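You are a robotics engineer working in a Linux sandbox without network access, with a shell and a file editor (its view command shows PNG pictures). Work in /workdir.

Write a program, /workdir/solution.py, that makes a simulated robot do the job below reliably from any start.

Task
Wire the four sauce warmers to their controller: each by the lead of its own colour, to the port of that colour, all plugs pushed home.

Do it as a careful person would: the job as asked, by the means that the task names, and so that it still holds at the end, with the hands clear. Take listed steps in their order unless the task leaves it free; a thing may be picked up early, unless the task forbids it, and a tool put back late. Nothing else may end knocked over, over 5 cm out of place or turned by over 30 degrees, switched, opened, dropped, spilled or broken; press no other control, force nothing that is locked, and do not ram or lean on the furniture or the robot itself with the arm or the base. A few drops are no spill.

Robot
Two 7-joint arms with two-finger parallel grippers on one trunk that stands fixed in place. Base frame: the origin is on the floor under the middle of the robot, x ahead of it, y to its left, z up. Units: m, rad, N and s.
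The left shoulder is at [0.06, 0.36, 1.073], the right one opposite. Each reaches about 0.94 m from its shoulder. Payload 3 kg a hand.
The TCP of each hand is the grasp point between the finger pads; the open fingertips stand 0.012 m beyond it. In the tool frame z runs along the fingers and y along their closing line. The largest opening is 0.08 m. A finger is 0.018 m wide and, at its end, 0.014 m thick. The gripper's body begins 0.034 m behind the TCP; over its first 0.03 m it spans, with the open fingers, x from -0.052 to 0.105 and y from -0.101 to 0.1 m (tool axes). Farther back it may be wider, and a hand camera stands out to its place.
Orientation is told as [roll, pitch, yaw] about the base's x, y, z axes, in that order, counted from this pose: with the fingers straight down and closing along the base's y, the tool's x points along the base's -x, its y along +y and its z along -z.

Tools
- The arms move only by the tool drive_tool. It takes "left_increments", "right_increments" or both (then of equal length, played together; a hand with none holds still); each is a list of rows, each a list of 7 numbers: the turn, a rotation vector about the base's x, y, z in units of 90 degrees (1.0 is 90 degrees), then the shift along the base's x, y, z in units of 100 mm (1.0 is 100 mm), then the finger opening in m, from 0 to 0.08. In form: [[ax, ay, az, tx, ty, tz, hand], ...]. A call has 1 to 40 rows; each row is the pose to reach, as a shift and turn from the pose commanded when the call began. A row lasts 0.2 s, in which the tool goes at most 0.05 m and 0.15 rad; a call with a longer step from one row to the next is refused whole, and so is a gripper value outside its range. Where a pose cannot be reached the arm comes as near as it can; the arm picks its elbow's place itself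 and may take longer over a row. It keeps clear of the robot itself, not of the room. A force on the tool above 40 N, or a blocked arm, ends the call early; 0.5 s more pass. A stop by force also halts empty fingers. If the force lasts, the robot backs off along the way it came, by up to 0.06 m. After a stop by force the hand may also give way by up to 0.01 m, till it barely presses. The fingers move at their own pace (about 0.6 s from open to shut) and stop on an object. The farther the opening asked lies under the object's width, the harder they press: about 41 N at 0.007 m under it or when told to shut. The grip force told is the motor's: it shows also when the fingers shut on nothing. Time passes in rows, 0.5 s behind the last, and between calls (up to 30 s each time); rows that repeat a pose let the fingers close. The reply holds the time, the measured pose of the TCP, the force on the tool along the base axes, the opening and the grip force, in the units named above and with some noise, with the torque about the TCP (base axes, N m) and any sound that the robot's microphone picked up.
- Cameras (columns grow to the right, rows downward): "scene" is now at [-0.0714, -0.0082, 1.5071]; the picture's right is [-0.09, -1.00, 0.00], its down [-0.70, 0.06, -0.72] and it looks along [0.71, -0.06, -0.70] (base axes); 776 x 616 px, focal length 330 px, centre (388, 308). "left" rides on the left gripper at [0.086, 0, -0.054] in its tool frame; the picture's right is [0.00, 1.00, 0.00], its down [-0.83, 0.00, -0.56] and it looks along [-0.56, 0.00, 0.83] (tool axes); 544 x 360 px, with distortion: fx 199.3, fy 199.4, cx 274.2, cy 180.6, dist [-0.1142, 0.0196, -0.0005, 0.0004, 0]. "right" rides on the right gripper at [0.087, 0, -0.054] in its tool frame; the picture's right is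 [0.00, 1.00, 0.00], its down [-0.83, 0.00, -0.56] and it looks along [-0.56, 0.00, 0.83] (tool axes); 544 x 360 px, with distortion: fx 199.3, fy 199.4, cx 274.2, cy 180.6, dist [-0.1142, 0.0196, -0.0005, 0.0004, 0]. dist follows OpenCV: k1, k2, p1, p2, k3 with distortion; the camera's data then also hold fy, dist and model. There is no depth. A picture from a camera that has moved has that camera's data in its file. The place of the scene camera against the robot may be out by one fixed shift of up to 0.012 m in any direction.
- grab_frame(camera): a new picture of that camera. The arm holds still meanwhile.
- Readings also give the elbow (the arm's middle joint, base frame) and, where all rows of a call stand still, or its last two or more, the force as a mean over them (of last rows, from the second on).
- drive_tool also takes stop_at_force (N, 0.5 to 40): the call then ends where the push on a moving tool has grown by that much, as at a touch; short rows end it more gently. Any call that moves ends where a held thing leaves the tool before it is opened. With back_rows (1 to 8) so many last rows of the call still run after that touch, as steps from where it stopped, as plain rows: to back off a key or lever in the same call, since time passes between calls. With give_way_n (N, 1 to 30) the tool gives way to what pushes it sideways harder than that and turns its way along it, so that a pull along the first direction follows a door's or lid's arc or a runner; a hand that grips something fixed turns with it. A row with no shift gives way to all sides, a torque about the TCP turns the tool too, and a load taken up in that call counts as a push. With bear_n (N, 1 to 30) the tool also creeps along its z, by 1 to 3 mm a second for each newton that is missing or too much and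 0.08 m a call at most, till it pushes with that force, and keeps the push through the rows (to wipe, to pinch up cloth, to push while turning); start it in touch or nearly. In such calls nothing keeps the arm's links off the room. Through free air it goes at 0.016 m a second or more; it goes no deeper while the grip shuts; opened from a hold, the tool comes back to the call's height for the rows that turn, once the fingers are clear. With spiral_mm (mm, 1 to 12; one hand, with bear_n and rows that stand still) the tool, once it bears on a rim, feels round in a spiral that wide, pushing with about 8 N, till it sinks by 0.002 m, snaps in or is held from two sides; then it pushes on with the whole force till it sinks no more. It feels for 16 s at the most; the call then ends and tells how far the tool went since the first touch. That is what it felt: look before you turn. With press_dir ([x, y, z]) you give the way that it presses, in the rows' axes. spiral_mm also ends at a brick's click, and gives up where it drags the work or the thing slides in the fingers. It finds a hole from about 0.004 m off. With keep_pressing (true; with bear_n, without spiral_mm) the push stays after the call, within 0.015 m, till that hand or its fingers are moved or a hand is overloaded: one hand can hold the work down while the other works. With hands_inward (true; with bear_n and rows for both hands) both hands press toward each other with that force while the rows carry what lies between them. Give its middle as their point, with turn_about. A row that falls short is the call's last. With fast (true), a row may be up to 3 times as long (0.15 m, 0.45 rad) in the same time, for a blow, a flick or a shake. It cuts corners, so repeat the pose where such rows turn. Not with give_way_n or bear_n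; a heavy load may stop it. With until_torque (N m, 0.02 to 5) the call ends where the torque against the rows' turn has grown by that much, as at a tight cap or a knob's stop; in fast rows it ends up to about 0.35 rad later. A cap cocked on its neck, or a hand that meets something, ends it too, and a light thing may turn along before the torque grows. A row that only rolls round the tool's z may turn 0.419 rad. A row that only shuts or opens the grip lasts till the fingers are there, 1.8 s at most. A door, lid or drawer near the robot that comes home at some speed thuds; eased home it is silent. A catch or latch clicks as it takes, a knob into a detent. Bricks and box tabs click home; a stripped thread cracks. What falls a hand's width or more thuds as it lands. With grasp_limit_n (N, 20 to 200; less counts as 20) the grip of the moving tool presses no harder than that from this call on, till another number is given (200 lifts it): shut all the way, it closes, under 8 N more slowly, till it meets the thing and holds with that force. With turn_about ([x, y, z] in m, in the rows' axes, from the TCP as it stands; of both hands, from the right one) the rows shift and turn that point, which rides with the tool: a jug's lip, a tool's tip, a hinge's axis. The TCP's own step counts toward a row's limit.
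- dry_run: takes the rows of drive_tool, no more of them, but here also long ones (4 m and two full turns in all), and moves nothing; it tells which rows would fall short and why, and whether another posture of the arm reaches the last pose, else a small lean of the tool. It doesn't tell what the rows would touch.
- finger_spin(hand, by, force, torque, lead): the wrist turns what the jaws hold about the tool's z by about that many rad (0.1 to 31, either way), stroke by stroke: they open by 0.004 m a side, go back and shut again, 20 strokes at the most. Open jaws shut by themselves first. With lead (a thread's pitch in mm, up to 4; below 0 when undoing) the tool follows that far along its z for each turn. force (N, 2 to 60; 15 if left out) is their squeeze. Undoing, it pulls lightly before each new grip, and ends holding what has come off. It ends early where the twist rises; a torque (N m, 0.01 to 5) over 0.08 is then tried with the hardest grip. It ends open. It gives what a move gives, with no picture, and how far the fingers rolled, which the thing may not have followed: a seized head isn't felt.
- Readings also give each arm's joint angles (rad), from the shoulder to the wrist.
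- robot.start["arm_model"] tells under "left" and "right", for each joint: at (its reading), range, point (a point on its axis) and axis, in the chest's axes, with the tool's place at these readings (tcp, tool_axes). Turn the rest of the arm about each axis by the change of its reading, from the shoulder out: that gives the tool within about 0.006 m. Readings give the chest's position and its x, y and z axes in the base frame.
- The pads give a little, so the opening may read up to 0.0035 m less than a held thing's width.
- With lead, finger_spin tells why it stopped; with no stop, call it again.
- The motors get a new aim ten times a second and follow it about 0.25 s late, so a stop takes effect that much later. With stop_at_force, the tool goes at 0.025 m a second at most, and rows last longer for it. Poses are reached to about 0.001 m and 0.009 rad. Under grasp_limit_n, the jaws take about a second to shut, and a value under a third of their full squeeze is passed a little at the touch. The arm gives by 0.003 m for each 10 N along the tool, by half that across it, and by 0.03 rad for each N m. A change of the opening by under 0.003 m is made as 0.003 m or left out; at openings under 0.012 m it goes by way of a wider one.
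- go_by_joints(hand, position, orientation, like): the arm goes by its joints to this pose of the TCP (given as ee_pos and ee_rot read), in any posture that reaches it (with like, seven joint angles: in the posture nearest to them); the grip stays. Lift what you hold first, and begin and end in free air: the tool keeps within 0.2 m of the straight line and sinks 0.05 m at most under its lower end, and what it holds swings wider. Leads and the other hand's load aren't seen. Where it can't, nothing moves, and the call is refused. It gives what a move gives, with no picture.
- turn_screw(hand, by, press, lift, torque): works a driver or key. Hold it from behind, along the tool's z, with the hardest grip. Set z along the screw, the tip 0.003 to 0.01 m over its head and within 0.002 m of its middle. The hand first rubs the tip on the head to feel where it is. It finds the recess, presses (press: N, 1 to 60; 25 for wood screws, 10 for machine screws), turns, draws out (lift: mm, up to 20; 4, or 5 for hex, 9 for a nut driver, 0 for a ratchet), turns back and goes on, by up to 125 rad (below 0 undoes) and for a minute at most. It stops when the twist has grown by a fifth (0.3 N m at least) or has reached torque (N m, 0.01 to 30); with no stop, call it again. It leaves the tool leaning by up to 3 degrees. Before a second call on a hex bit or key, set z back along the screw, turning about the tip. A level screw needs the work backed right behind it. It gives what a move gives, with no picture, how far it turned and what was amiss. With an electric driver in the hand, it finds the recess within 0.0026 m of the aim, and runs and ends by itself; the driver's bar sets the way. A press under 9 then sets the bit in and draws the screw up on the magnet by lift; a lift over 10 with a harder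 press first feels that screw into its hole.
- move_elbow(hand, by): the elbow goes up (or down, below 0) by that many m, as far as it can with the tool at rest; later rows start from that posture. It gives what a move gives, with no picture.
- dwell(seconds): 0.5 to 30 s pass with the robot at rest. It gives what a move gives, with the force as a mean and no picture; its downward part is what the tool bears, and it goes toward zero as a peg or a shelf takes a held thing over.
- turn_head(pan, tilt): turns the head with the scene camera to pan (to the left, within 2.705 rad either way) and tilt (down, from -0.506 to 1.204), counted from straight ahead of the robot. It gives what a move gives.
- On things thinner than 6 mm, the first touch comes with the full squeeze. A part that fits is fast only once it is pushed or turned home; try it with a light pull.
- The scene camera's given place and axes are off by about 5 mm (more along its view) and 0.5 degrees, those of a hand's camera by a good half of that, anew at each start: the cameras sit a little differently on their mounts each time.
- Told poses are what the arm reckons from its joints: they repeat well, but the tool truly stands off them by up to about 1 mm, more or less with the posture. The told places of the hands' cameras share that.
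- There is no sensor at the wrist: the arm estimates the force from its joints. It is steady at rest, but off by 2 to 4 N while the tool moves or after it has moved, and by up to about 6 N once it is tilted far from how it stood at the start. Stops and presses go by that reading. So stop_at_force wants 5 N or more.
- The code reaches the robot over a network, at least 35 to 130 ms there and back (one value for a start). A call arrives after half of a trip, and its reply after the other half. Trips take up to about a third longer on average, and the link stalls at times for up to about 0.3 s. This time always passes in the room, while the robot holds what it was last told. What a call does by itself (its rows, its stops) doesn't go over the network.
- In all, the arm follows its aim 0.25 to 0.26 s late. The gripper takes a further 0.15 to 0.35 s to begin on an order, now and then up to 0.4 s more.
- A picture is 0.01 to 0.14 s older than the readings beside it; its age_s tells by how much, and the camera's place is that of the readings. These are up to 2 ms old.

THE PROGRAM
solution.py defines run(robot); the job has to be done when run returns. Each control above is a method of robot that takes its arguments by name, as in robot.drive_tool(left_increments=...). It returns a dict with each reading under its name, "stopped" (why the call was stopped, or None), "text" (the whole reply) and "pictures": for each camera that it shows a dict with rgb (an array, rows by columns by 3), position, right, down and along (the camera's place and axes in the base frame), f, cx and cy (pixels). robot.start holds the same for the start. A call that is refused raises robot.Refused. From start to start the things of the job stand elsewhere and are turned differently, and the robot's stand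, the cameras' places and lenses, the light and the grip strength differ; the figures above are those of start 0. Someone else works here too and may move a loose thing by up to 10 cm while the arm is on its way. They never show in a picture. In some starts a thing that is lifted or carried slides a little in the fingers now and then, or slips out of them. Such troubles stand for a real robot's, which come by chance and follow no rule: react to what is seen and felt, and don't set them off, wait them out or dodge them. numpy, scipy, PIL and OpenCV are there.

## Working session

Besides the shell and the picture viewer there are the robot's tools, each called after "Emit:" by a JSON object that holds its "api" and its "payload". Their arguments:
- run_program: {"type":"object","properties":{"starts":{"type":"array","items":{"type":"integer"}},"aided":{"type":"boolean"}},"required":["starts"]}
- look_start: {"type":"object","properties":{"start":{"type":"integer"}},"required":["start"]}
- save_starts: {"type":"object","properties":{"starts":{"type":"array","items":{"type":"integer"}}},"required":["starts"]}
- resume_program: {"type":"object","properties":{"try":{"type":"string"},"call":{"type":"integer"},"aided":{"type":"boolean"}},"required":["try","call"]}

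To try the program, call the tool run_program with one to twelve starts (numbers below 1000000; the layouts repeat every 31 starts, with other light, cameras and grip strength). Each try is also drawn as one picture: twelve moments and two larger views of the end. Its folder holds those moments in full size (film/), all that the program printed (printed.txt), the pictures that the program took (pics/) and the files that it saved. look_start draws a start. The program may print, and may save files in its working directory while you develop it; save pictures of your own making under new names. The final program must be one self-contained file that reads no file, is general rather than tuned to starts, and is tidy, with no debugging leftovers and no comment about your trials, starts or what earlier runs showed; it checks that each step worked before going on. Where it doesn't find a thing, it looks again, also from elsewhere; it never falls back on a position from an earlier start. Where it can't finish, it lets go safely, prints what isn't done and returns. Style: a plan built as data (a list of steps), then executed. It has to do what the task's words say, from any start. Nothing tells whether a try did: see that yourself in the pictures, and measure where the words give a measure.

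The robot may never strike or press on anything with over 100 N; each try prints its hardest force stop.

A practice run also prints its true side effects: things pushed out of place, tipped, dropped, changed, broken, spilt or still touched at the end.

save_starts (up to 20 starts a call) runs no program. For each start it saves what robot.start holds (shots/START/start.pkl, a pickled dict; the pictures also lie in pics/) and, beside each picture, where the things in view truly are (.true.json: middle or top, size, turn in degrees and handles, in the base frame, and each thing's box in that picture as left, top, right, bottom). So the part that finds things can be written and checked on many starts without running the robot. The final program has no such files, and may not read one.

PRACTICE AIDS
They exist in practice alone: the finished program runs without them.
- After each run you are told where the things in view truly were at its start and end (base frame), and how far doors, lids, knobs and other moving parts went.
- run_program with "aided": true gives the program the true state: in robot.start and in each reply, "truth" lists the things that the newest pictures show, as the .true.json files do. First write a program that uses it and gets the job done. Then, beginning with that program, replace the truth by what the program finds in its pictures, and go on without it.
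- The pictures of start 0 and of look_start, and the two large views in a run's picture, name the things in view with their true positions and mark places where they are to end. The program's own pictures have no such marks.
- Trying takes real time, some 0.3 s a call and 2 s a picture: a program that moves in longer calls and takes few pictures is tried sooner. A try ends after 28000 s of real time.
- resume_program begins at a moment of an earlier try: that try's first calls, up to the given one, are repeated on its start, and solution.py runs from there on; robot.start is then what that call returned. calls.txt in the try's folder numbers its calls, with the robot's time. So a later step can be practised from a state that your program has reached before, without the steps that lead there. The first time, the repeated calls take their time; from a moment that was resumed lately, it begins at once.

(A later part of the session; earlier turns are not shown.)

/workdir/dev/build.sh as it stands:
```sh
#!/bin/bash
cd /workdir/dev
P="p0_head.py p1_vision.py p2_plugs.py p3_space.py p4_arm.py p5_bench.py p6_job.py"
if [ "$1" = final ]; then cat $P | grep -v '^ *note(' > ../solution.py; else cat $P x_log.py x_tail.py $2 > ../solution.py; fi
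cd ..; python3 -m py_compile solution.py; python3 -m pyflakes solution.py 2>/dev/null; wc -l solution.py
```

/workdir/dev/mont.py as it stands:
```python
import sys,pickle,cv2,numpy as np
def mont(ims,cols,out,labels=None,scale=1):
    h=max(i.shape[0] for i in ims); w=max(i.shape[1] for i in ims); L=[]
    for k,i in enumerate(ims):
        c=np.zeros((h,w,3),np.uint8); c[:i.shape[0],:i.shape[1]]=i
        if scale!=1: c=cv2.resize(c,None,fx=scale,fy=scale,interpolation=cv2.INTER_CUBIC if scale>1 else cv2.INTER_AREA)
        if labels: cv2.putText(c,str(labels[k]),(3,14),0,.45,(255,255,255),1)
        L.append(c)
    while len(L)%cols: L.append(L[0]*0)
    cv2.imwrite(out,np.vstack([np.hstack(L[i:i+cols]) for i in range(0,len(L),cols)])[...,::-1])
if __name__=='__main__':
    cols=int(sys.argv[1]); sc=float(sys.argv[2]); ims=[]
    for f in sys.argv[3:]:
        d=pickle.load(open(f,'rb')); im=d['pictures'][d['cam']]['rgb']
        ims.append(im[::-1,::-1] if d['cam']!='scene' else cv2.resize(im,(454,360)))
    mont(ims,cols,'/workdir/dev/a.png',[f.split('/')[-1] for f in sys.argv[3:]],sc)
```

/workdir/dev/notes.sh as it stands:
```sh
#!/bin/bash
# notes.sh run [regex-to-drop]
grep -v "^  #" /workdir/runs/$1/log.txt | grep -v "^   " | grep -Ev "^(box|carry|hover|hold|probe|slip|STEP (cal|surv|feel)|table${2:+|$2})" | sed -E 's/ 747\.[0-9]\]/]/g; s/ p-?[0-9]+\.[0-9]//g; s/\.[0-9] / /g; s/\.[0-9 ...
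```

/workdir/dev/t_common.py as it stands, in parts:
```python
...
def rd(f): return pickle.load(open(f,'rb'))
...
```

```bash
cd /workdir/dev; cat p0_head.py p3_space.py p4_arm.py
```

```text
"""Wire four sauce warmers to their controller, each by the lead of its own colour.

The hand cameras are first calibrated on the robot's own fingertips. The boxes and
plugs are then found by fitting their shapes to the pictures. The plan is a list of
steps, one for each socket: fetch a plug of its colour, push it home, check the seat.
"""
import collections
import contextlib
import copy
import functools
import itertools
import math
from dataclasses import dataclass, field, replace

import cv2
import numpy as np
from scipy.optimize import least_squares
from scipy.spatial.transform import Rotation

HANDS = ("left", "right")
SIDE = {"left": 1, "right": -1}
UP = np.array([0.0, 0.0, 1.0])
CONTROLLER = "controller"      # the warmers go by their colours

# Sizes of the things, in metres.
BENCH_HEIGHT = 0.74            # first guess for the search; then measured by touch
TOP_THICKNESS = 0.04           # of the table
SOCKET_HEIGHT = 0.0342         # over the table
BASE_HEIGHT = 0.062            # of the controller, and of a warmer without its pot
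WARMER_SIZE = 0.13, 0.115      # depth and width
CONTROLLER_SIZE = 0.12, 0.2
POT_SETBACK = 0.077            # of the pot's axis behind the warmer's front
POT = (0.043, 0.12), (0.012, 0.137)   # radius and top of the pot and of its knob
PORT_PITCH = 0.0444
PLUG_HALF_WIDTH = 0.0065
PLUG_HALF_LENGTH = 0.0135      # of the square body
PLUG_TIP = 0.0235              # from the middle of the body
PLUG_TAIL = 0.0245
PLUG_ROUNDING = 0.002
PIN_LENGTH = PLUG_TIP - PLUG_HALF_LENGTH
LEAD_LENGTH = 0.51
LEAD_RADIUS = 0.002
TRACE_STEP = 0.004             # between the spots at which a lead is traced
EDGE_MARGIN = 0.03             # a plug nearer to the table's edge isn't safe from falling
TABLE_END = 0.68               # how far to either side of the controller the table is used
ASIDE = 0.36                   # a plug farther out than this is clear of the leads being wired
APRON = 0.085                  # how far behind a plugged-in plug its lead comes down to the table

# The hand.
FINGERTIP = 0.012              # beyond the TCP
FINGER_GAP = 0.022             # opening that goes round a plug
SHOULDER = np.array([0.06, 0.36, 1.073])
TILT = 0.3                     # at work; keeps the gripper's body back from the pots
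REACHING_TILT = 1.2            # for a plug that hangs in front of the table
REACHING_TURNS = 0.9, 1.1, 0.6, 0.3, 0.0   # of the hand toward the robot's middle, for the same
TWIST = 0.28                   # from one end of a stroke to the other, in working a plug in
STIFFNESS = 3500.0             # of the arm, in newtons a metre
TRAVEL_HEIGHT = 0.17           # of the TCP over the table; clears the pots
HOIST_HEIGHT = 0.6             # a lead held by one plug hangs clear of the table
TOW_HEIGHT = 0.015             # by which a pinched lead is lifted
CARRY_HEIGHTS = 0.098, 0.115, 0.135, TRAVEL_HEIGHT   # the lower, the less the rest of the lead stirs

# The way of the hand in laying a lead aside: in from the edge, out from the middle, height, yaw.
WAITING_COURSE = ((0.08, 0.57, 0.55, -1.57), (0.08, 0.46, 0.44, -1.57), (0.11, 0.42, 0.38, -0.52),
                  (0.15, 0.42, 0.33, 0.52), (0.18, 0.46, 0.27, 1.57), (0.18, 0.62, 0.12, 1.57))

# Turns of the hand against a plug, and its leans as (tilt, roll), that a grasp may have.
GRASP_TURNS = [spin + turn for spin in (0.0, math.pi) for turn in (0.0, 0.22, -0.22, 0.45, -0.45)]
GRASP_LEANS = [(tilt, roll) for tilt in (TILT, 0.15, 0.0) for roll in (0.0, 0.12, -0.12, 0.23, -0.23, 0.33, -0.33)]

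# Where along a covered plug the open fingers may come down, to slide up to its body from there.
GRASP_ENTRIES = -0.024, -0.034, -0.046, 0.036, 0.048

# Shifts of the places from which the hands look over the table: ahead, outward, up.
VANTAGE_SHIFTS = (0.0, 0.0, 0.0), (0.02, 0.2, 0.0), (-0.05, 0.09, -0.04), (0.04, -0.07, -0.05)

# Colours as (log red/green, log green/blue).
WOOD = np.array([0.18, 0.27])
COLOURS = {
    "green": np.array([-0.50, 0.42]),
    "blue": np.array([-0.37, -0.50]),
    "yellow": np.array([0.32, 1.15]),
    "red": np.array([1.00, 0.20]),
}


# ---------------------------------------------------------------- geometry

def heading(yaw):
    return np.array([math.cos(yaw), math.sin(yaw), 0.0])


def leftward(yaw):
    return heading(yaw + math.pi / 2)


def wrap(angle):
    return (angle + math.pi) % (2 * math.pi) - math.pi


def turned(order, angles):
    return Rotation.from_euler(order, angles).as_matrix()


def frame(axes, origin):
    matrix = np.eye(4)
    matrix[:3, :3], matrix[:3, 3] = axes, origin
    return matrix


def carry(matrix, points):
    """Points given in a frame, as seen from outside it."""
    return np.asarray(points) @ matrix[:3, :3].T + matrix[:3, 3]


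def grid(*axes):
    return np.array(list(itertools.product(*axes)), float)


def ramp(values, low, high):
    return np.clip((values - low) / (high - low), 0.0, 1.0)


FINGERS_DOWN = np.diag([-1.0, 1.0, -1.0])


def told_tool(readings, hand):
    """The tool's frame from a set of readings."""
    axes = turned("xyz", readings[hand + "_ee_rot"]) @ FINGERS_DOWN
    return frame(axes, readings[hand + "_ee_pos"])




# ---------------------------------------------------------------- room for the hand

@dataclass(frozen=True)
class Pose:
    """A pose of the tool. Tilt swings the fingers ahead; roll turns it about the heading."""
    position: np.ndarray
    yaw: float
    tilt: float = TILT
    roll: float = 0.0

    @property
    def place(self):
        return frame(turned("ZXY", [self.yaw, self.roll, -self.tilt]) @ FINGERS_DOWN, self.position)

    def shifted(self, ahead=0.0, left=0.0, up=0.0):
        shift = ahead * heading(self.yaw) + left * leftward(self.yaw) + up * UP
        return replace(self, position=self.position + shift)

    def at_height(self, z):
        return self.shifted(up=z - self.position[2])

    def steps_to(self, goal, stride, turn=0.13):
        """Evenly spaced poses up to the goal."""
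        first, last = (np.array([*pose.position, pose.yaw, pose.tilt, pose.roll]) for pose in (self, goal))
        change = last - first
        count = math.ceil(max(np.linalg.norm(change[:3]) / stride, np.linalg.norm(change[3:]) / turn, 1))
        return [Pose(state[:3], *state[3:]) for state in np.linspace(first, last, count + 1)[1:]]


def hand_points():
    """Points over the gripper's body, its camera and the wrist, in the tool frame."""
    points = [grid([0.075, 0.093, 0.11], [-0.02, 0.0, 0.02], [-0.04, -0.06, -0.08])]
    for y in np.linspace(-0.102, 0.102, 21):
        front = np.interp(abs(y), [0.018, 0.102], [-0.052, -0.021])
        back = np.interp(abs(y), [0.03, 0.102], [0.032, 0.021])
        points.append(grid(np.linspace(front, back, 5), [y], [-0.034]))
        points.append(grid([front, back], [y], [-0.055, -0.075, -0.1]))
    for angle in np.arange(12) * math.pi / 6:
        points.append(grid([0.05 * math.cos(angle)], [0.05 * math.sin(angle)], [-0.11, -0.14]))
    return np.vstack(points)


HAND_POINTS = hand_points()


@functools.lru_cache(maxsize=64)
def finger_points(opening):
    """Points over both fingers, in the tool frame."""
    tips = grid([-0.009, 0.009], opening / 2 + np.array([0.0, 0.014]), [FINGERTIP, 0.006, 0.0, -0.01])
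    roots = grid([-0.011, 0.011], [opening / 2 + 0.027], [-0.024])
    one = np.vstack([tips, roots])
    return np.vstack([one, one * [1, -1, 1]])


def hand_at(poses, opening):
    """Points over the whole hand at each of these poses, in the base frame."""
    points = np.vstack([HAND_POINTS, finger_points(opening)])
    return np.array([carry(pose.place, points) for pose in poses])


def outside_by(excess):
    """Distance from a solid, given how far points lie beyond each of its bounds."""
    return np.linalg.norm(np.maximum(excess, 0), axis=-1) + np.minimum(excess.max(-1), 0)


def distance_from_box(box, points):
    local = carry(np.linalg.inv(box.place), points) + SOCKET_HEIGHT * UP
    depth, width = WARMER_SIZE if box.is_warmer else CONTROLLER_SIZE
    half = np.array([depth, width, BASE_HEIGHT]) / 2
    distance = outside_by(np.abs(local - half * [1, 0, 1]) - half)
    if box.is_warmer:
        from_axis = np.hypot(local[..., 0] - POT_SETBACK, local[..., 1])
        for radius, top in POT:
            distance = np.minimum(distance, outside_by(np.stack([from_axis - radius, local[..., 2] - top], -1)))
    return distance


def distance_from_plug(plug, points):
    local = carry(np.linalg.inv(plug.place), points)
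    return outside_by(np.abs(local) - [PLUG_TIP, PLUG_HALF_WIDTH, PLUG_HALF_WIDTH])


def plug_corners(plug):
    """Corner points round a plug, in the base frame."""
    return carry(plug.place, grid([-PLUG_TAIL, PLUG_TIP], [-0.008, 0.008], [-0.008, 0.008]))


def plug_body(plug):
    """The corners of a plug's square body, with a margin for blur."""
    return carry(plug.place, grid([-0.016, 0.016], [-0.009, 0.009], [-0.0065, 0.0075]))


def box_outlines(box):
    """Corner points of each convex part of a box, in the base frame."""
    depth, width = WARMER_SIZE if box.is_warmer else CONTROLLER_SIZE
    parts = [grid([0, depth], [-width / 2, width / 2], [0.004, BASE_HEIGHT])]
    if box.is_warmer:
        (radius, top), _ = POT
        ring = [heading(angle) * (radius + 0.004) + [POT_SETBACK, 0, 0] for angle in np.arange(12) * math.pi / 6]
        parts.append(np.vstack([ring + BASE_HEIGHT * UP, ring + top * UP]))
    return [carry(box.place, part - SOCKET_HEIGHT * UP) for part in parts]


def footprint(box):
    """Points over the middle of a box's base, in the base frame."""
    depth, width = WARMER_SIZE if box.is_warmer else CONTROLLER_SIZE
    return carry(box.place, grid(depth * np.linspace(0.1, 0.9, 5), width * np.linspace(-0.4, 0.4, 5), [0.0]))


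@dataclass(frozen=True)
class Grasp:
    """A way to take a plug or a lead off the table."""
    along: float = 0.0          # where the fingers meet it, from its middle toward the pin
    turn: float = 0.0           # of the hand against it; it swings into line as the fingers shut
    tilt: float = TILT
    roll: float = 0.0
    clearance: float = 0.001    # of the fingertips over what it lies on
    entry: float = 0.0          # how far along from there they come down, to push a covering lead off

    @property
    def kind(self):
        return "sliding" if self.entry else "direct"

    @property
    def opening(self):
        return FINGER_GAP * (1 + abs(math.tan(self.turn)))

    @property
    def backward(self):
        return math.cos(self.turn) < 0

    @property
    def reach(self):
        """How far beyond the TCP the plug's axis comes to lie."""
        place = Pose(np.zeros(3), 0.0, self.tilt, self.roll).place
        lowest = carry(place, finger_points(self.opening))[:, 2].min()
        return (self.clearance - PLUG_HALF_WIDTH - lowest) / -place[2, 2]

    def pose(self, plug):
        pose = Pose(plug.origin + self.along * heading(plug.yaw), plug.yaw + self.turn, self.tilt, self.roll)
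        return replace(pose, position=pose.position - self.reach * pose.place[:3, 2])

    def entry_pose(self, plug):
        return replace(self, along=self.along + self.entry).pose(plug)


@dataclass(frozen=True)
class Hold:
    """How a plug sits in the fingers."""
    colour: str
    offset: np.ndarray          # of its middle from the TCP: ahead, left, up
    tilt: float                 # of the tool when the plug is level
    backward: bool = False      # the pin points at the camera
    sure: bool = True           # the plug can't have moved since it was last seen

    def pose(self, plug, roll=0.0):
        """The pose that brings the held plug to where this one is."""
        yaw = plug.yaw + math.pi * self.backward
        return Pose(plug.origin - turned("ZX", [yaw, roll]) @ self.offset, yaw, self.tilt, roll)

    def plug(self, pose):
        """Where the held plug is at a pose of the hand."""
        origin = pose.position + turned("ZX", [pose.yaw, pose.roll]) @ self.offset
        return Plug(self.colour, origin, pose.yaw + math.pi * self.backward)


def plain_hold(colour):
    """The hold that the plain grasp gives."""
    return Hold(colour, Grasp().reach * np.array([math.sin(TILT), 0.0, -math.cos(TILT)]), TILT)


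# ---------------------------------------------------------------- arms

class Trouble(Exception):
    """Something didn't go as planned; the robot has to look again."""


class Arm:
    """One arm with its gripper and its camera."""

    def __init__(self, robot, hand):
        self.robot, self.hand, self.side = robot, hand, SIDE[hand]
        self.eye = Eye(robot.start, hand)
        self.pose = Pose(np.zeros(3), 0.0)
        self.read(robot.start)
        self.asked_opening = min(self.opening, 0.08)
        self.hold = None            # how it holds a plug, if it does
        self.rest_joints = None     # its posture when it first stood at rest

    def read(self, reply):
        tool = told_tool(reply, self.hand)
        yaw, roll, pitch = Rotation.from_matrix(tool[:3, :3] @ FINGERS_DOWN).as_euler("ZXY")
        self.pose = Pose(tool[:3, 3], self.pose.yaw + wrap(yaw - self.pose.yaw), -pitch, roll)
        self.opening = reply[self.hand + "_opening"]
        self.force = np.array(reply[self.hand + "_wrist_force"])
        self.joints = np.array(reply[self.hand + "_joint angles"])

    def unwound(self, pose):
        """The same pose, with the count of turns that suits the wrist."""
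        middle = -0.87 * self.side
        return replace(pose, yaw=middle + wrap(pose.yaw - middle))

    def spare_reach(self, pose):
        """Roughly how much farther the arm could stretch at this pose; below zero it falls short."""
        if abs(self.unwound(pose).yaw + 0.87 * self.side) > 2.9:
            return -1.0
        along = pose.place[:3, 2]
        wrist = pose.position - 0.207 * along - SHOULDER * [1, self.side, 1]
        return 0.712 - math.hypot(wrist @ along, np.linalg.norm(np.cross(wrist, along)) - 0.088)

    def within_reach(self, pose):
        """The pose, drawn toward the shoulder as far as it has to be."""
        inward = (SHOULDER * [1, self.side, 1] - pose.position) * [1, 1, 0]
        nearer = [replace(pose, position=pose.position + share * inward) for share in np.arange(0, 0.4, 0.01)]
        return next((pose for pose in nearer if self.spare_reach(pose) > 0.01), pose)

    def can_follow(self, corners):
        """Whether the arm could go through these poses from where it is."""
        try:
            reply = self.robot.dry_run(**self.rows(self.path(corners, 0.3, 0.8)))
        except self.robot.Refused:
            return False
        return f"{self.hand} hand would fall short" not in reply

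    def path(self, corners, stride, turn=0.13):
        """Poses along straight legs from the present pose through these."""
        corners = [self.unwound(pose) for pose in corners]
        legs = zip([self.pose, *corners], corners)
        return [pose for start, goal in legs for pose in start.steps_to(goal, stride, turn)]

    def rows(self, poses):
        """The increments that lead from the present pose through these."""
        start = self.pose.place
        rows = []
        for pose in poses:
            turn = Rotation.from_matrix(pose.place[:3, :3] @ start[:3, :3].T).as_rotvec() / (math.pi / 2)
            shift = (pose.position - self.pose.position) / 0.1
            rows.append([float(value) for value in (*turn, *shift, self.asked_opening)])
        return {self.hand + "_increments": rows}

    def drive(self, poses, **options):
        try:
            reply = self.robot.drive_tool(**self.rows(poses), **options)
        except self.robot.Refused as refusal:
            raise Trouble(f"a move of the {self.hand} arm was refused: {refusal}")
        self.read(reply)
        return reply

    def follow(self, goal, stride, **options):
        """Move straight to a pose. Returns why the arm was stopped, if it was."""
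        goal = self.unwound(goal)
        while True:
            poses = self.path([goal], stride)
            batch = poses[:20]
            stopped = self.drive(batch, **options)["stopped"]
            if stopped:
                return stopped
            if np.linalg.norm(self.pose.position - batch[-1].position) > 0.008 or abs(self.pose.yaw - batch[-1].yaw) > 0.08:
                raise Trouble(f"the {self.hand} arm fell short")
            if len(batch) == len(poses):
                return None

    def go(self, goal, stride=0.04):
        """Move through free air."""
        stopped = self.follow(goal, stride)
        if stopped:
            raise Trouble(f"the {self.hand} arm was stopped: {stopped}")

    def feel(self, goal, force=8.0, enough=0.001, stride=0.004):
        """Move gently toward a pose till something is touched. Returns how far off it still is.

        The force reading jumps at times, so a stop counts only if the hand gets no farther.
        """
        off = math.inf
        for _ in range(6):
            stopped = self.follow(goal, stride, stop_at_force=force)
            before, off = off, np.linalg.norm(goal.position - self.pose.position)
            if not stopped or off < enough or before - off < 0.002 or np.linalg.norm(self.force) > 10:
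                break
        return off

    def touch(self, goal, doubt):
        """Go down till the table is touched; that may be short of the goal by up to the doubt."""
        return self.feel(goal.shifted(up=doubt), 6.0) < 0.003 and self.feel(goal, 6.0, doubt, 0.001) < doubt

    def haul(self, goal):
        """Move with a lead in tow, and slacken it if it catches on something."""
        start = self.pose
        for _ in range(2):
            stopped = self.follow(goal, 0.02, stop_at_force=10.0)
            if self.hold and self.opening < 0.009:
                raise Trouble(f"the {self.hold.colour} plug slipped out of the fingers")
            if not stopped:
                return
            note('haul stop', self.force, self.opening)
            if np.linalg.norm(self.force) > 9:
                break
        self.go(self.pose.steps_to(start, 0.03, 0.3)[0], 0.02)
        raise Trouble(f"the {self.hand} hand or its lead is caught")

    def nudge(self, shift):
        """Shift the aim as it stands, and let the arm settle."""
        return self.drive([replace(self.pose, position=self.pose.position + shift)] * 2)

    def twist(self, hold, shift, angles):
        """Shift the aim likewise, while rolling to and fro about the held plug's axis."""
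        plug, corners = hold.plug(self.pose), []
        strokes = round(2 * TWIST / np.ptp(angles))
        for count, angle in enumerate([*angles * strokes, 0.0]):
            pose = hold.pose(replace(plug, origin=plug.origin + shift * (1.0 if count else 0.5)), self.pose.roll + angle)
            corners += [replace(pose, tilt=self.pose.tilt)] * 2
        return self.drive(self.path(corners, 0.01, 0.145))

    def grip(self, opening):
        self.asked_opening = opening
        self.drive([self.pose] * 2)

    def straighten(self):
        """At the resting place, undo any drift of the arm's posture."""
        if self.rest_joints is None:
            self.rest_joints = self.joints
        elif np.abs(self.joints - self.rest_joints).max() > 0.6:
            note('straighten', self.joints, self.rest_joints)
            with contextlib.suppress(self.robot.Refused):
                self.read(self.robot.go_by_joints(hand=self.hand, position=self.pose.position.tolist(),
                                                  orientation=[0.0, 0.0, 0.0], like=self.rest_joints.tolist()))

    def look(self):
        picture = self.robot.grab_frame(camera=self.hand)["pictures"][self.hand]
        return View(picture, self.eye, self.opening)
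```

```bash
cd /workdir/dev; cat t_end.py; python3 t_end.py 036
```

```text
# t_end.py NNN : last top view of each start of a run (+ hang pictures with 'h')
from seq import *
O=[];L=[]
for r in sorted(glob.glob(f'/workdir/runs/{sys.argv[1]}_start*'),key=lambda r:int(r.split('start')[1])):
    n=max(int(os.path.basename(f)[1:4]) for f in glob.glob(r+'/p[0-9]*.pkl'))
    for lo in range(n-1,0,-1):
        o,l=tops(os.path.basename(r),lo,9999,1)
        if o: break
    O+=o; L+=l
    if len(sys.argv)>2:
        for f in (sorted(glob.glob(r+'/p*hang*'))+[None]*2)[:2]:
            O.append(cv2.resize(rd(f)['pictures']['scene']['rgb'][90:420],O[0].shape[1::-1]) if f else 0*O[0]); L.append('')
mont(O,3,'/workdir/dev/a.png',L)
```

View /workdir/dev/a.png

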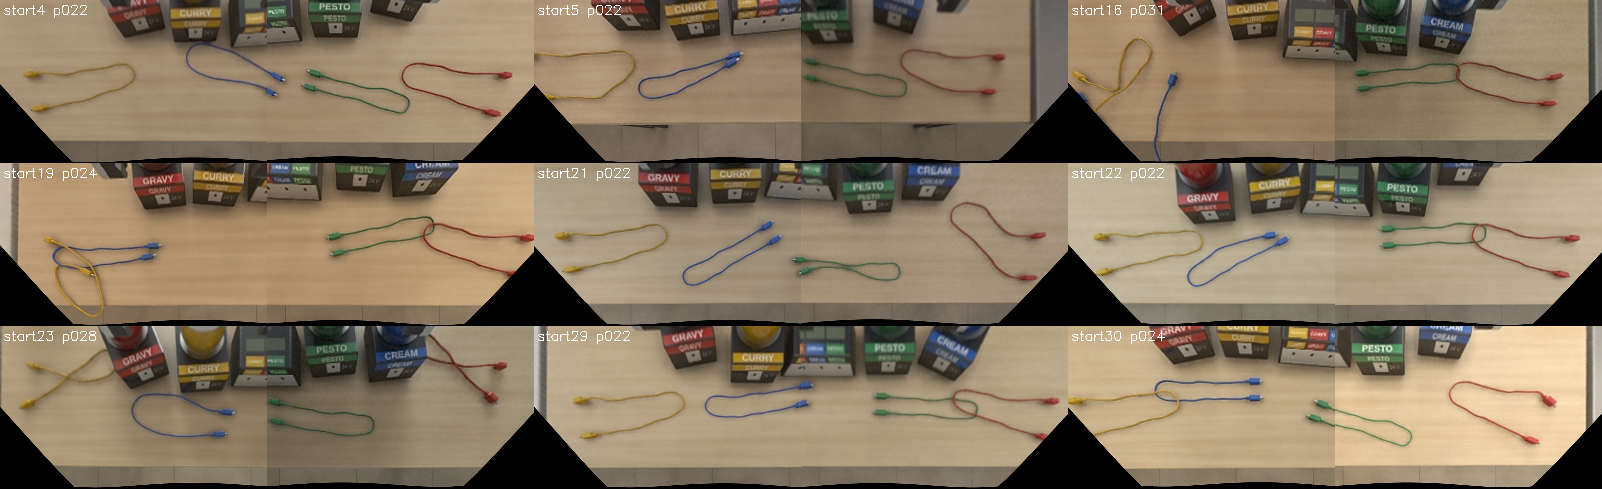

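```bash
cd /workdir/dev; cat x_log.py x_tail.py e_aside.py e_res.py seq.py; ./notes.sh 036_start16; ./notes.sh 036_start19
```

```text
# ---- dev only
import pickle, time
_LOG = open('log.txt', 'a')
np.set_printoptions(precision=4, suppress=True, linewidth=200)
def log(*a): print(*a, file=_LOG, flush=True)
class Spy:
    def __init__(s, r): s.r = r; s.start = r.start; s.Refused = r.Refused; s.n = 0; s.calls = 0; s.truth = r.start.get('truth'); s.last = dict(r.start); s.tag = ''
    def __getattr__(s, name):
        def call(**kw):
            t = time.time(); rep = getattr(s.r, name)(**kw); s.calls += 1
            s.truth = rep.get('truth', s.truth)
            if name == 'grab_frame':
                s.n += 1; pickle.dump({**s.last, **rep, 'cam': kw['camera']}, open(f'p{s.n:03d}_{s.tag}_{kw["camera"]}.pkl', 'wb'))
                log(f'  #{s.calls} pic {s.n} {kw["camera"]}')
            elif name == 'dry_run': log(f'  #{s.calls} dry', [(k, str(rep[k])[:150]) for k in rep if 'short' in k], '%.1fs' % (time.time() - t))
            else:
                s.last.update(rep)
                for h in HANDS:
                    if h + '_increments' in kw or kw.get('hand') == h:
                        extra = [l for l in rep['text'].split('\n') if 'joints allow' not in l and not l.startswith(('left_', 'right_', 'clock', 'chest', 'head', 'truth'))]
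                        log(f"  #{s.calls} [{rep['clock']:.1f} {time.time()-t:.0f}s] {h[0]}{len(kw.get(h+'_increments',[]))}", rep[h+'_ee_pos'], rep[h+'_ee_rot'], 'F', rep[h+'_wrist_force'], 'op', rep[h+'_opening'], {k: v for k, v in kw.items() if 'incr' not in k} or '', rep['stopped'] or '', extra or '')
            return rep
        return call
def tplugs(spy, c): return [np.array(t['centre']) for t in spy.truth or [] if t['name'] == c + ' plug']
MAX_TROUBLES, MAX_CLOCK = 7, 1800
class Abort(Exception): pass
def _fmt(a):
    if isinstance(a, Plug): return f"{a.colour}{np.round(a.origin*1000,1)} y{math.degrees(a.yaw):.0f} p{math.degrees(a.pitch):.1f}"
    if isinstance(a, Box): return f"{np.round(a.origin*1000,1)} y{math.degrees(a.yaw):.1f}"
    if isinstance(a, Pose): return f"P{np.round(a.position*1000)} y{math.degrees(a.yaw):.0f} t{a.tilt:.2f} r{a.roll:.2f}"
    if isinstance(a, Grasp): return f"G(a{a.along*1000:.0f} u{a.turn:.2f} t{a.tilt:.2f} r{a.roll:.2f} c{a.clearance*1000:.0f} e{a.entry*1000:.0f})"
    if isinstance(a, np.ndarray): return str(np.round(a, 1))
    if isinstance(a, float): return f"{a:.4f}"
    return str(a)
def note(*a):
    log(*map(_fmt, a), '@%d p%d' % (_SPY.calls, _SPY.n) if not a[0].startswith('  ') else '')
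    if a[0] == 'TROUBLE':
        _SPY.troubles += 1
        if _SPY.troubles > MAX_TROUBLES: raise Abort('troubles')
    if a[0] in ('fetch', 'STEP') and _SPY.last['clock'] > MAX_CLOCK: raise Abort('clock')
    if _SPY.truth:
        for x in a:
            if isinstance(x, Plug) and x.origin[2] > .2 and a[0] in ('hover', 'hanging', 'hanging near'):
                P = tplugs(_SPY, x.colour)
                if P: log('      err', np.round((x.origin - min(P, key=lambda p: np.linalg.norm(p - x.origin))) * 1000, 1)); break
_run = run
def run(robot):
    global _SPY
    _SPY = Spy(robot); _SPY.troubles = 0
    try: _run(_SPY)
    except Abort as e: print('abort', e)
    except Exception:
        import traceback; log(traceback.format_exc()); print(traceback.format_exc()[-400:])

def _run(spy):
    job = Job(spy)
    execute([(job.calibrate,), (job.survey,), (job.feel_table,)])
    _hoist = job.hoist
    def hoist(arm, point):
        _hoist(arm, point); spy.tag = 'hang'; spy.grab_frame(camera='scene'); spy.tag = ''
    job.hoist = hoist
    execute(wiring_plan(job)[:2]); job.survey()

def resumed_job(spy):
    start = dict(spy.start); start['pictures'] = {}
    for h in HANDS:
        rep = spy.grab_frame(camera=h); pics = {**start['pictures'], **rep['pictures']}; start.update(rep); start['pictures'] = pics
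    spy.start = start; spy.last.update(start)
    job = Job(spy); b = job.bench
    for arm in job.arms: job.rise(arm)
    job.stand_clear(); job.calibrate(); job.survey(); job.surveyed = False
    T = [t for h in HANDS for t in spy.grab_frame(camera=h)['truth']]
    b.filled = {s for c in COLOURS for s in (Socket(CONTROLLER, c), Socket(c, c))
                if any(t['name'] == c + ' plug' and np.linalg.norm(t['centre'] - b.plug_at(s).origin) < 0.012 for t in T)}
    b.home = set(b.filled); b.felt_home = set(b.filled); log('filled', *map(str, b.filled))
    return job
# python3 seq.py rundir [first last N] : top views of each survey
from t_common import *
import re,os
W=.72
def tops(run,lo=0,hi=9999,N=12,res=.0027):
    fs=[f for f in sorted(glob.glob('/workdir/runs/'+run+'/p[0-9]*.pkl')) if lo<=int(re.findall(r'/p(\d+)',f)[0])<=hi]
    X,Y=np.meshgrid(np.arange(.88,.44,-res),np.arange(W,-W,-res),indexing='ij'); P=np.dstack([X,Y,0*X+.744])
    cur={}; out=[]; lab=[]; last=None
    for f in fs:
        d=rd(f); h=d['cam']
        if h=='scene': continue
        pos=d[h+'_ee_pos']
        if abs(pos[2]-.98)>.015 or abs(d[h+'_ee_rot'][1])>.1 or abs(pos[1])>.25: continue
        v=View.__new__(View); v.picture=d['pictures'][h]; v.camera=picture_frame(v.picture)
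        uv=v.project(P).astype(np.float32); cur[h]=cv2.remap(v.picture['rgb'],uv[...,0],uv[...,1],cv2.INTER_CUBIC)
        if len(cur)==2:
            im=np.where((Y>0)[...,None],cur['left'],cur['right']); cur={}
            small=cv2.GaussianBlur(im[50:200].astype(np.float32),(0,0),1.5); small=small[...,0]-small[...,2]+abs(small[...,0]-small[...,1])
            if last is None or np.mean(abs(small-last)>25)>.004: out.append((255*(im/255.)**.8).astype(np.uint8)); lab.append(run[4:]+' '+os.path.basename(f)[:4]); last=small
            if len(out)>=N: break
    return out,lab
if __name__=='__main__':
    O=[];L=[]
    for a in sys.argv[1:]:
        p=a.split(':'); o,l=tops(p[0],*map(int,p[1:])); O+=o; L+=l
    mont(O,3,'/workdir/dev/a.png',L)
STEP set_aside yellow @23 p8
set aside 0.2523 yellow[573 197] y259 yellow[531 206 747. ] y258 @28 p10
take yellow[532 205] y257 0.5081 left G(a0 u0.00 t0.30 r0.00 c1 e0) @32 p11
hoisted P[610. 406. 1340.] y-102 t0.30 r-0.00 [-0 0 -1. ] @42 p12
put yellow[675. 677 747. ] y86 0.0000 0.0000 @50 p13
set aside -0.3443 yellow[687 676 747. ] y88 yellow[585 581 747. ] y-111 @61 p15
take yellow[584 585 747. ] y-130 1.8854 left G(a0 u0.00 t0.30 r0.00 c5 e0) @65 p16
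put yellow[597. 227 747. ] y0 0.0000 0.0000 @72 p17
set aside 0.3207 yellow[602 225] y316 yellow[608 535 747. ] y72 @82 p19
take yellow[604 225] y315 0.3856 left G(a0 u0.00 t0.30 r0.00 c1 e0) @86 p20
hoisted P[609. 425. 1340.] y-45 t0.29 r-0.00 [-1 2. 0] @96 p21
put yellow[675. 676 747. ] y86 0.0000 0.0000 @104 p22
set aside 0.4816 yellow[670 683 747. ] y54 yellow[632 590] y118 @115 p24
STEP set_aside red @115 p24
set aside -0.1118 red[616 40 747. ] y87 red[653 39 747. ] y68 @115 p24
take red[615 41] y87 1.2091 right G(a0 u0.00 t0.30 r0.00 c1 e0) @120 p25
hoisted P[609. -160. 1340.] y85 t0.30 r-0.00 [1 0 0] @130 p26
put red[675. -583 747. ] y-86 0.0000 0.0000 @138 p27
set aside -0.4237 red[598 -564 747. ] y268 red[668 -582 747. ] y280 @149 p29
STEP set_aside yellow @23 p8
set aside 0.2259 yellow[597 75 746] y258 yellow[555 84 746] y257 @28 p10
take yellow[556 83 746] y257 0.5648 left G(a0 u0.00 t0.30 r0.00 c1 e0) @32 p11
hoisted P[610. 285. 1339.] y-103 t0.30 r0.00 [1 0 -2] @42 p12
put yellow[675. 579 746] y86 0.0000 0.0000 @50 p13
set aside 0.4960 yellow[676 583 746] y72 yellow[591 488 746] y241 @61 p15
STEP set_aside red @61 p15
set aside -0.2476 red[545 -199 746] y90 red[589 -198 746] y92 @61 p15
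straighten [-0 -0 0 2 0 0 -0] [0. -0 -0 2 -0 0 -0] @62 p15
take red[545 -199. 746] y91 0.4571 right G(a0 u0.00 t0.30 r0.00 c1 e0) @66 p16
hoisted P[610. -400. 1340.] y90 t0.29 r0.00 [0 0 -1] @76 p17
put red[675. -680 746] y-86 0.0000 0.0000 @84 p18
set aside -0.4283 red[582 -655 746] y254 red[678 -683 746] y263 @99 p22
```

```bash
cd /workdir/dev; ./notes.sh 036_start23; ls ../runs/036_start23 | head -50 | tr '\n' ' '; python3 - <<'E'
from t_common import *
O=[];L=[]
for r in ['036_start16','036_start19','036_start23','036_start22']:
    for f in sorted(glob.glob(f'/workdir/runs/{r}/p*hang*'))[:2]:
        O.append(rd(f)['pictures']['scene']['rgb'][20:480,60:720]); L.append(r)
mont(O,3,'/workdir/dev/a.png',L)
E
```

```text
STEP set_aside yellow @23 p8
set aside 0.2875 yellow[591 172 746] y253 @32 p12
take yellow[591 172 746] y252 1.3028 left G(a0 u0.00 t0.15 r0.00 c5 e0) @36 p13
hoisted P[652. 371. 1341.] y-107 t0.15 r-0.00 [1 -0 -0] @46 p14
put yellow[772. 631 746] y86 0.0000 0.0000 @54 p15
set aside 0.4718 yellow[668 649 746] y122 yellow[770 632 746] y79 @64 p17
STEP set_aside red @64 p17
set aside -0.1106 red[592 -17 746] y85 @72 p21
take red[592 -17 746] y87 0.6957 right G(a0 u0.00 t0.30 r0.00 c1 e0) @76 p22
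hoisted P[672. -224. 1340.] y87 t0.30 r0.00 [-1 -0 -1] @86 p23
put red[772. -627 746] y-86 0.0000 0.0000 @94 p24
set aside -0.4800 red[688 -604 746] y230 red[773 -627. 746] y-95 @105 p26
calls.txt film film.png log.txt p001__left.pkl p002__left.pkl p003__left.pkl p004__right.pkl p005__right.pkl p006__right.pkl p007__right.pkl p008__left.pkl p009__left.pkl p010__right.pkl p011__left.pkl p012__right.pkl p013__left.pkl p014__left.pkl p015_hang_scene.pkl p016__right.pkl p017__left.pkl p018__left.pkl p019__right.pkl p020__right.pkl p021__left.pkl p022__right.pkl p023__right.pkl p024_hang_scene.pkl p025__left.pkl p026__right.pkl p027__left.pkl p028__right.pkl pics printed.txt solution.py 
```

View /workdir/dev/a.png

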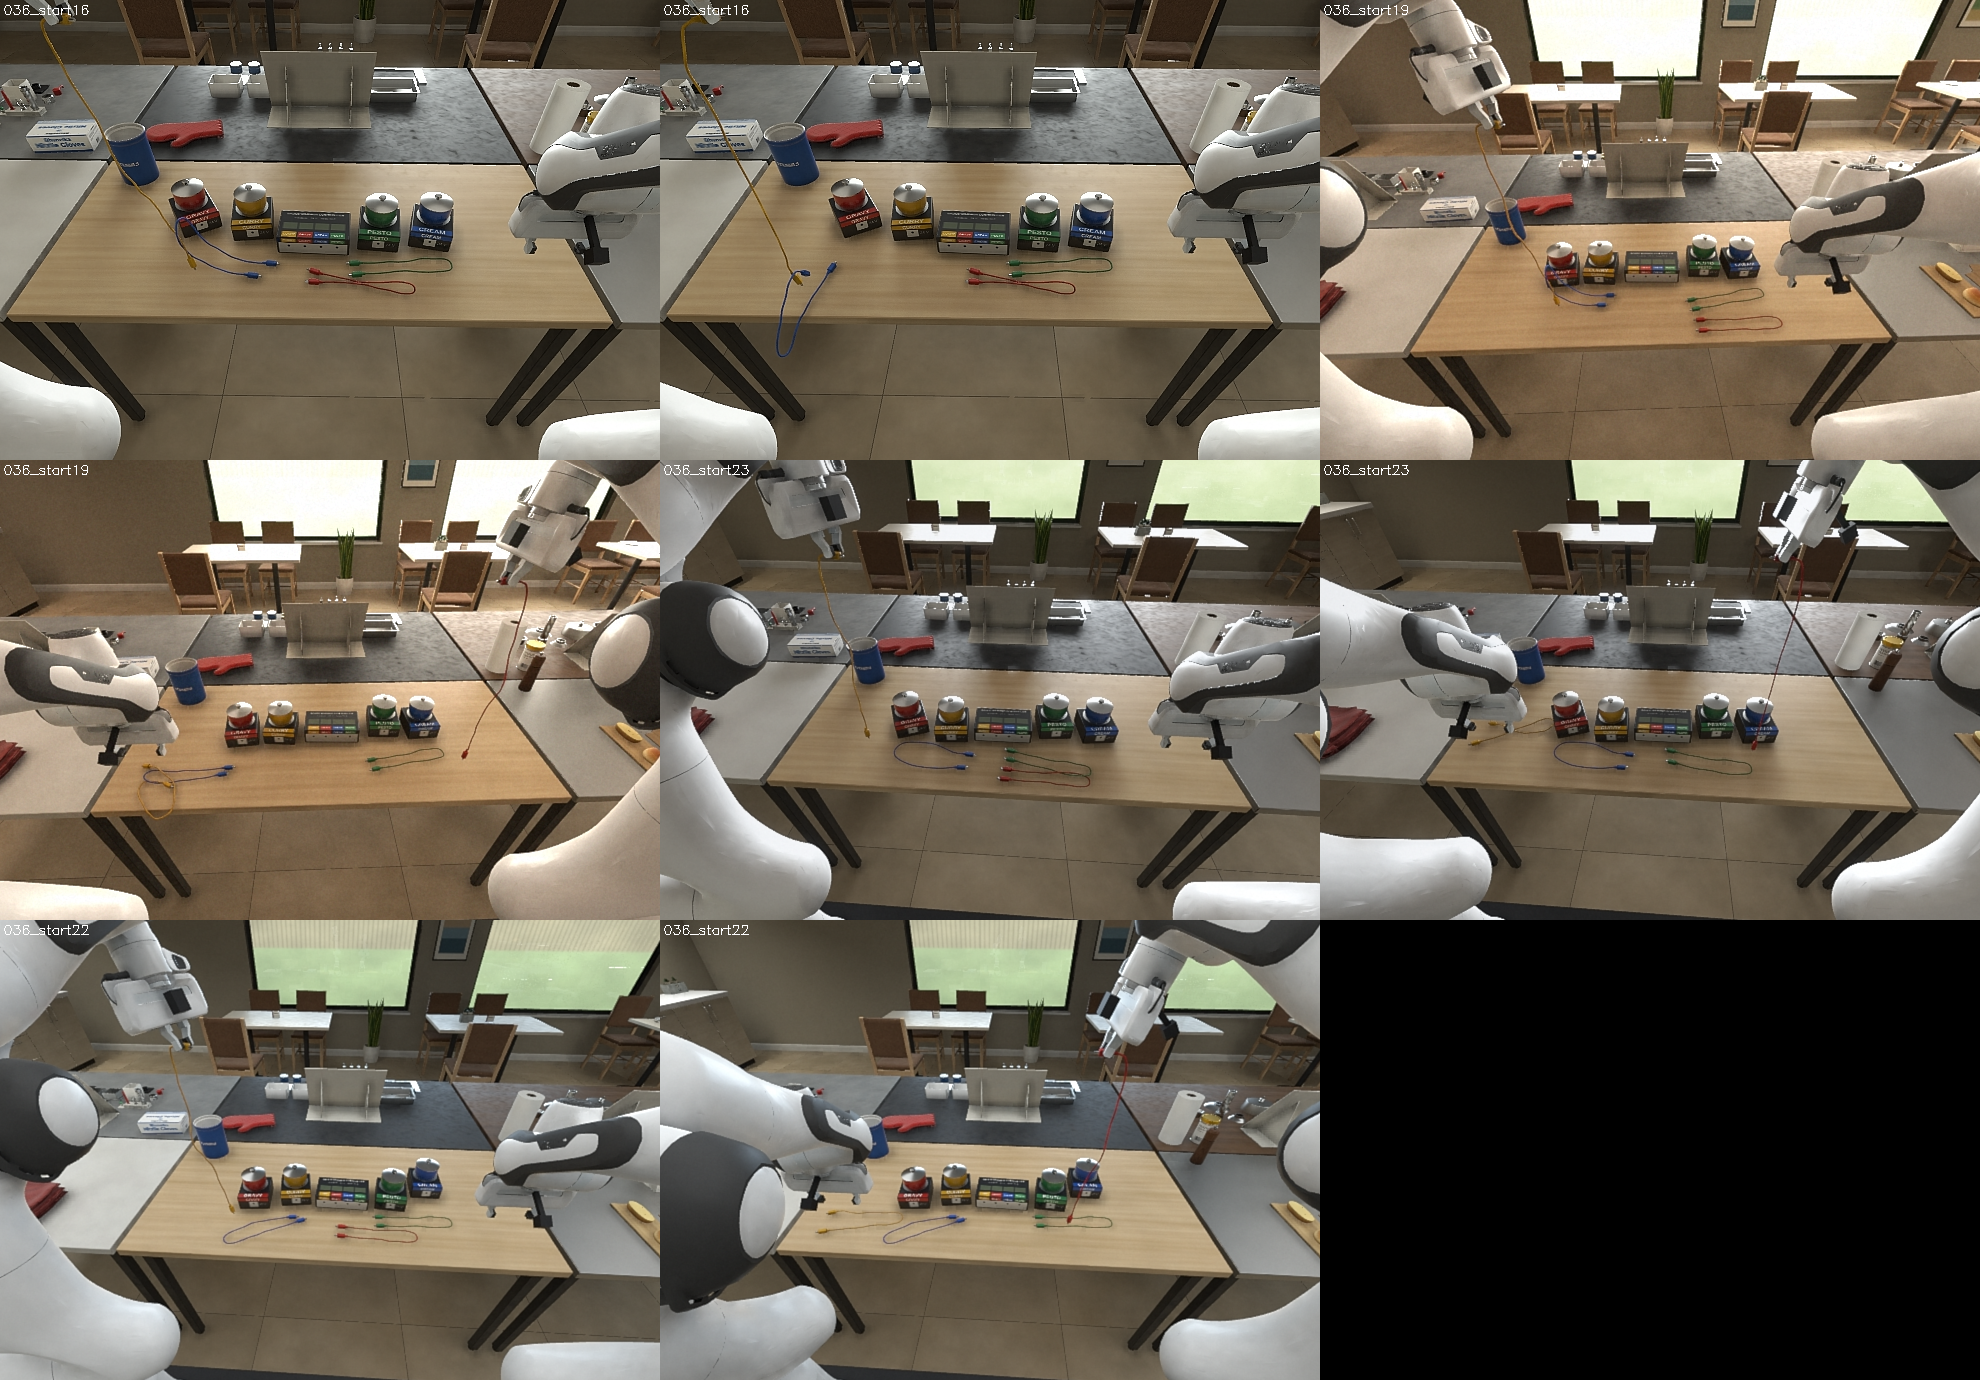

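```bash
cd /workdir/dev; python3 - <<'E'
from t_common import *
O=[];L=[]
for r,k,(x,y) in [('036_start16',0,(260,255)),('036_start16',1,(200,300)),('036_start19',0,(310,300)),('035_start22',0,(330,310))]:
    fs=sorted(glob.glob(f'/workdir/runs/{r}/p*hang*'))
    if len(fs)>k:
        O.append(cv2.resize(rd(fs[k])['pictures']['scene']['rgb'][y-50:y+50,x-60:x+80],None,fx=4,fy=4,interpolation=cv2.INTER_CUBIC)); L.append(r)
mont(O,2,'/workdir/dev/a.png',L)
E
python3 seq.py 036_start16:0:9:1 036_start19:0:9:1 036_start22:0:9:1; cp a.png b.png;  python3 - <<'E'
from t_common import *
O=[];L=[]
for r,k,(x,y) in [('036_start16',0,(260,255)),('036_start16',1,(200,300)),('036_start19',0,(310,300)),('035_start22',0,(330,310))]:
    fs=sorted(glob.glob(f'/workdir/runs/{r}/p*hang*'))
    if len(fs)>k:
        O.append(cv2.resize(rd(fs[k])['pictures']['scene']['rgb'][y-50:y+50,x-60:x+80],None,fx=3,fy=3,interpolation=cv2.INTER_CUBIC)); L.append(r)
mont(O,4,'/workdir/dev/a.png',L)
a=cv2.imread('a.png');b=cv2.imread('b.png'); b=cv2.resize(b,(a.shape[1],b.shape[0]*a.shape[1]//b.shape[1])); cv2.imwrite('a.png',np.vstack([a,b]))
E
```

```text
(no output)
```

View /workdir/dev/a.png

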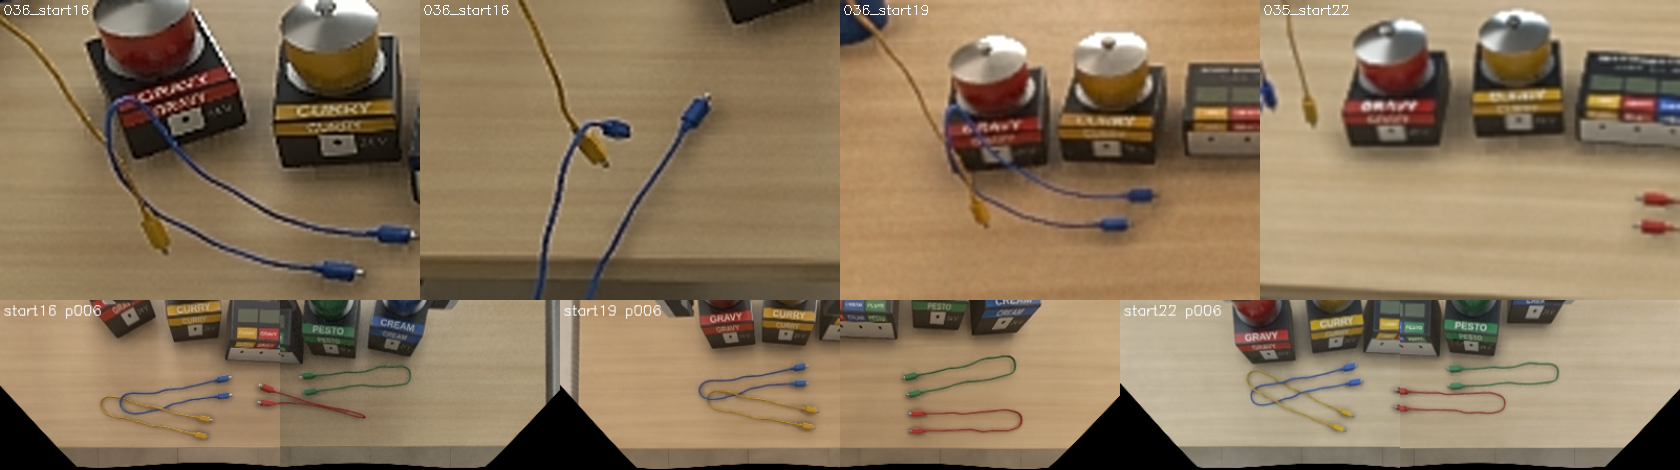

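```bash
cd /workdir/dev; cat > e_tmp.py <<'E'

def _run(spy):
    def pic(tag): spy.tag = tag; spy.grab_frame(camera='scene')
    def mv(rows, **k): spy.drive_tool(left_increments=[[*r, 0.0] for r in rows], **k)
    pic('hang0')
    mv([[0,0,0,0,s*0.5,0] for s in (1,-1,1,-1,1,-1,0,0)], fast=True); pic('hang1')
    mv([[0,0,0,0,0,s*0.7] for s in (1,0,1,0,1,0,1,0,0)], fast=True); pic('hang2')
    mv([[0,0,0,0,0,0.2*k] for k in range(1,7)]); pic('hang3')
    mv([[0,0,0,0,0,s*0.7] for s in (-1,0,-1,0,-1,0,0)], fast=True); pic('hang4')
    mv([[0,0,0.08*k,0,0,0] for k in range(1,25)]); pic('hang5')
E
./build.sh dev e_tmp.py; cat > t_hang.py <<'E'
from t_common import *
O=[];L=[]
for a in sys.argv[1:]:
    r,x,y=a.split(':'); x=int(x); y=int(y)
    for f in sorted(glob.glob(f'/workdir/runs/{r}/p*hang*')):
        O.append(cv2.resize(rd(f)['pictures']['scene']['rgb'][y-90:y+60,x-70:x+80],None,fx=2,fy=2,interpolation=cv2.INTER_CUBIC)); L.append(r[4:]+f[-16:-10])
mont(O,6,'/workdir/dev/a.png',L)
E
```

```text
2156 solution.py
```

Emit:
{"api": "resume_program", "payload": {"try": "036_start16", "call": 42, "aided": true}}

```text
start 16: the program ran to its end; ended at 107 s after 11 calls; force stops 0; side effects: sw yellow lead a is still touched; picture: runs/037_start16/film.png
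truly, at the start (base frame, m): red lead middle [0.603, -0.103, 0.755]; red plug middle [0.616, 0.041, 0.746], turned -3.0 degrees; red plug middle [0.653, 0.04, 0.746], turned -22.0 degrees; yellow lead middle [0.587, 0.348, 0.743]; yellow plug middle [0.532, 0.206, 0.746], turned 118.0 degrees; yellow plug middle [0.575, 0.197, 0.746], turned -114.0 degrees; green lead middle [0.681, -0.218, 0.742]; green plug middle [0.644, -0.073, 0.746], turned -122.0 degrees; green plug middle [0.686, -0.067, 0.746], turned 117.0 degrees; blue lead middle [0.629, 0.297, 0.743]; blue plug middle [0.633, 0.15, 0.746], turned -163.0 degrees; blue plug middle [0.677, 0.151, 0.746], turned 175.0 degrees; pesto warmer middle [0.8, -0.139, 0.808], turned -96.0 degrees; cream warmer middle [0.809, -0.29, 0.808], turned -102.0 degrees; curry warmer middle [0.841, 0.226, 0.808], turned -84.0 degrees; warmer controller middle [0.781, 0.044, 0.771], turned -92.0 degrees
truly, at the end (base frame, m): red lead middle [0.603, -0.103, 0.755]; red plug middle [0.616, 0.041, 0.746], turned -3.0 degrees; red plug middle [0.653, 0.04, 0.746], turned -22.0 degrees; yellow lead middle [0.599, 0.369, 1.145]; yellow plug middle [0.61, 0.408, 1.391], turned 155.0 degrees; yellow plug middle [0.596, 0.392, 0.866], turned -129.0 degrees; green lead middle [0.681, -0.218, 0.742]; green plug middle [0.644, -0.073, 0.746], turned -122.0 degrees; green plug middle [0.686, -0.067, 0.746], turned 117.0 degrees; blue lead middle [0.654, 0.356, 0.742]; blue plug middle [0.631, 0.233, 0.746], turned -133.0 degrees; blue plug middle [0.675, 0.188, 0.746], turned 115.0 degrees; cream warmer middle [0.809, -0.29, 0.808], turned -102.0 degrees
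```

Emit:
{"api": "resume_program", "payload": {"try": "036_start19", "call": 42, "aided": true}}

```text
start 19: the program ran to its end; ended at 119 s after 11 calls; force stops 0; side effects: sw yellow lead a is still touched; picture: runs/038_start19/film.png
truly, at the start (base frame, m): red lead middle [0.571, -0.348, 0.742]; red plug middle [0.545, -0.199, 0.746], turned -73.0 degrees; red plug middle [0.589, -0.198, 0.746], turned 6.0 degrees; yellow lead middle [0.609, 0.226, 0.743]; yellow plug middle [0.558, 0.084, 0.746], turned 155.0 degrees; yellow plug middle [0.6, 0.076, 0.746], turned 106.0 degrees; green lead middle [0.693, -0.332, 0.742]; green plug middle [0.639, -0.191, 0.746], turned -143.0 degrees; green plug middle [0.682, -0.181, 0.746], turned 13.0 degrees; blue lead middle [0.67, 0.249, 0.743]; blue plug middle [0.67, 0.101, 0.746], turned -19.0 degrees; blue plug middle [0.712, 0.103, 0.746], turned 28.0 degrees; pesto warmer middle [0.866, -0.247, 0.808], turned -93.0 degrees; cream warmer middle [0.853, -0.386, 0.808], turned -86.0 degrees; curry warmer middle [0.839, 0.138, 0.808], turned -95.0 degrees; gravy warmer middle [0.832, 0.281, 0.808], turned -84.0 degrees
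truly, at the end (base frame, m): red lead middle [0.571, -0.348, 0.742]; red plug middle [0.545, -0.199, 0.746], turned -73.0 degrees; red plug middle [0.589, -0.198, 0.746], turned 6.0 degrees; yellow lead middle [0.594, 0.228, 1.164]; yellow plug middle [0.611, 0.287, 1.406], turned -170.0 degrees; yellow plug middle [0.588, 0.224, 0.884], turned -120.0 degrees; green lead middle [0.693, -0.332, 0.742]; green plug middle [0.639, -0.191, 0.746], turned -143.0 degrees; green plug middle [0.682, -0.181, 0.746], turned 13.0 degrees; blue lead middle [0.668, 0.265, 0.742]; blue plug middle [0.666, 0.138, 0.746], turned -123.0 degrees; blue plug middle [0.711, 0.104, 0.746], turned 103.0 degrees; cream warmer middle [0.853, -0.386, 0.808], turned -86.0 degrees
```

```bash
cd /workdir/dev; python3 t_hang.py 037_start16:260:255 038_start19:310:290
```

```text
(no output)
```

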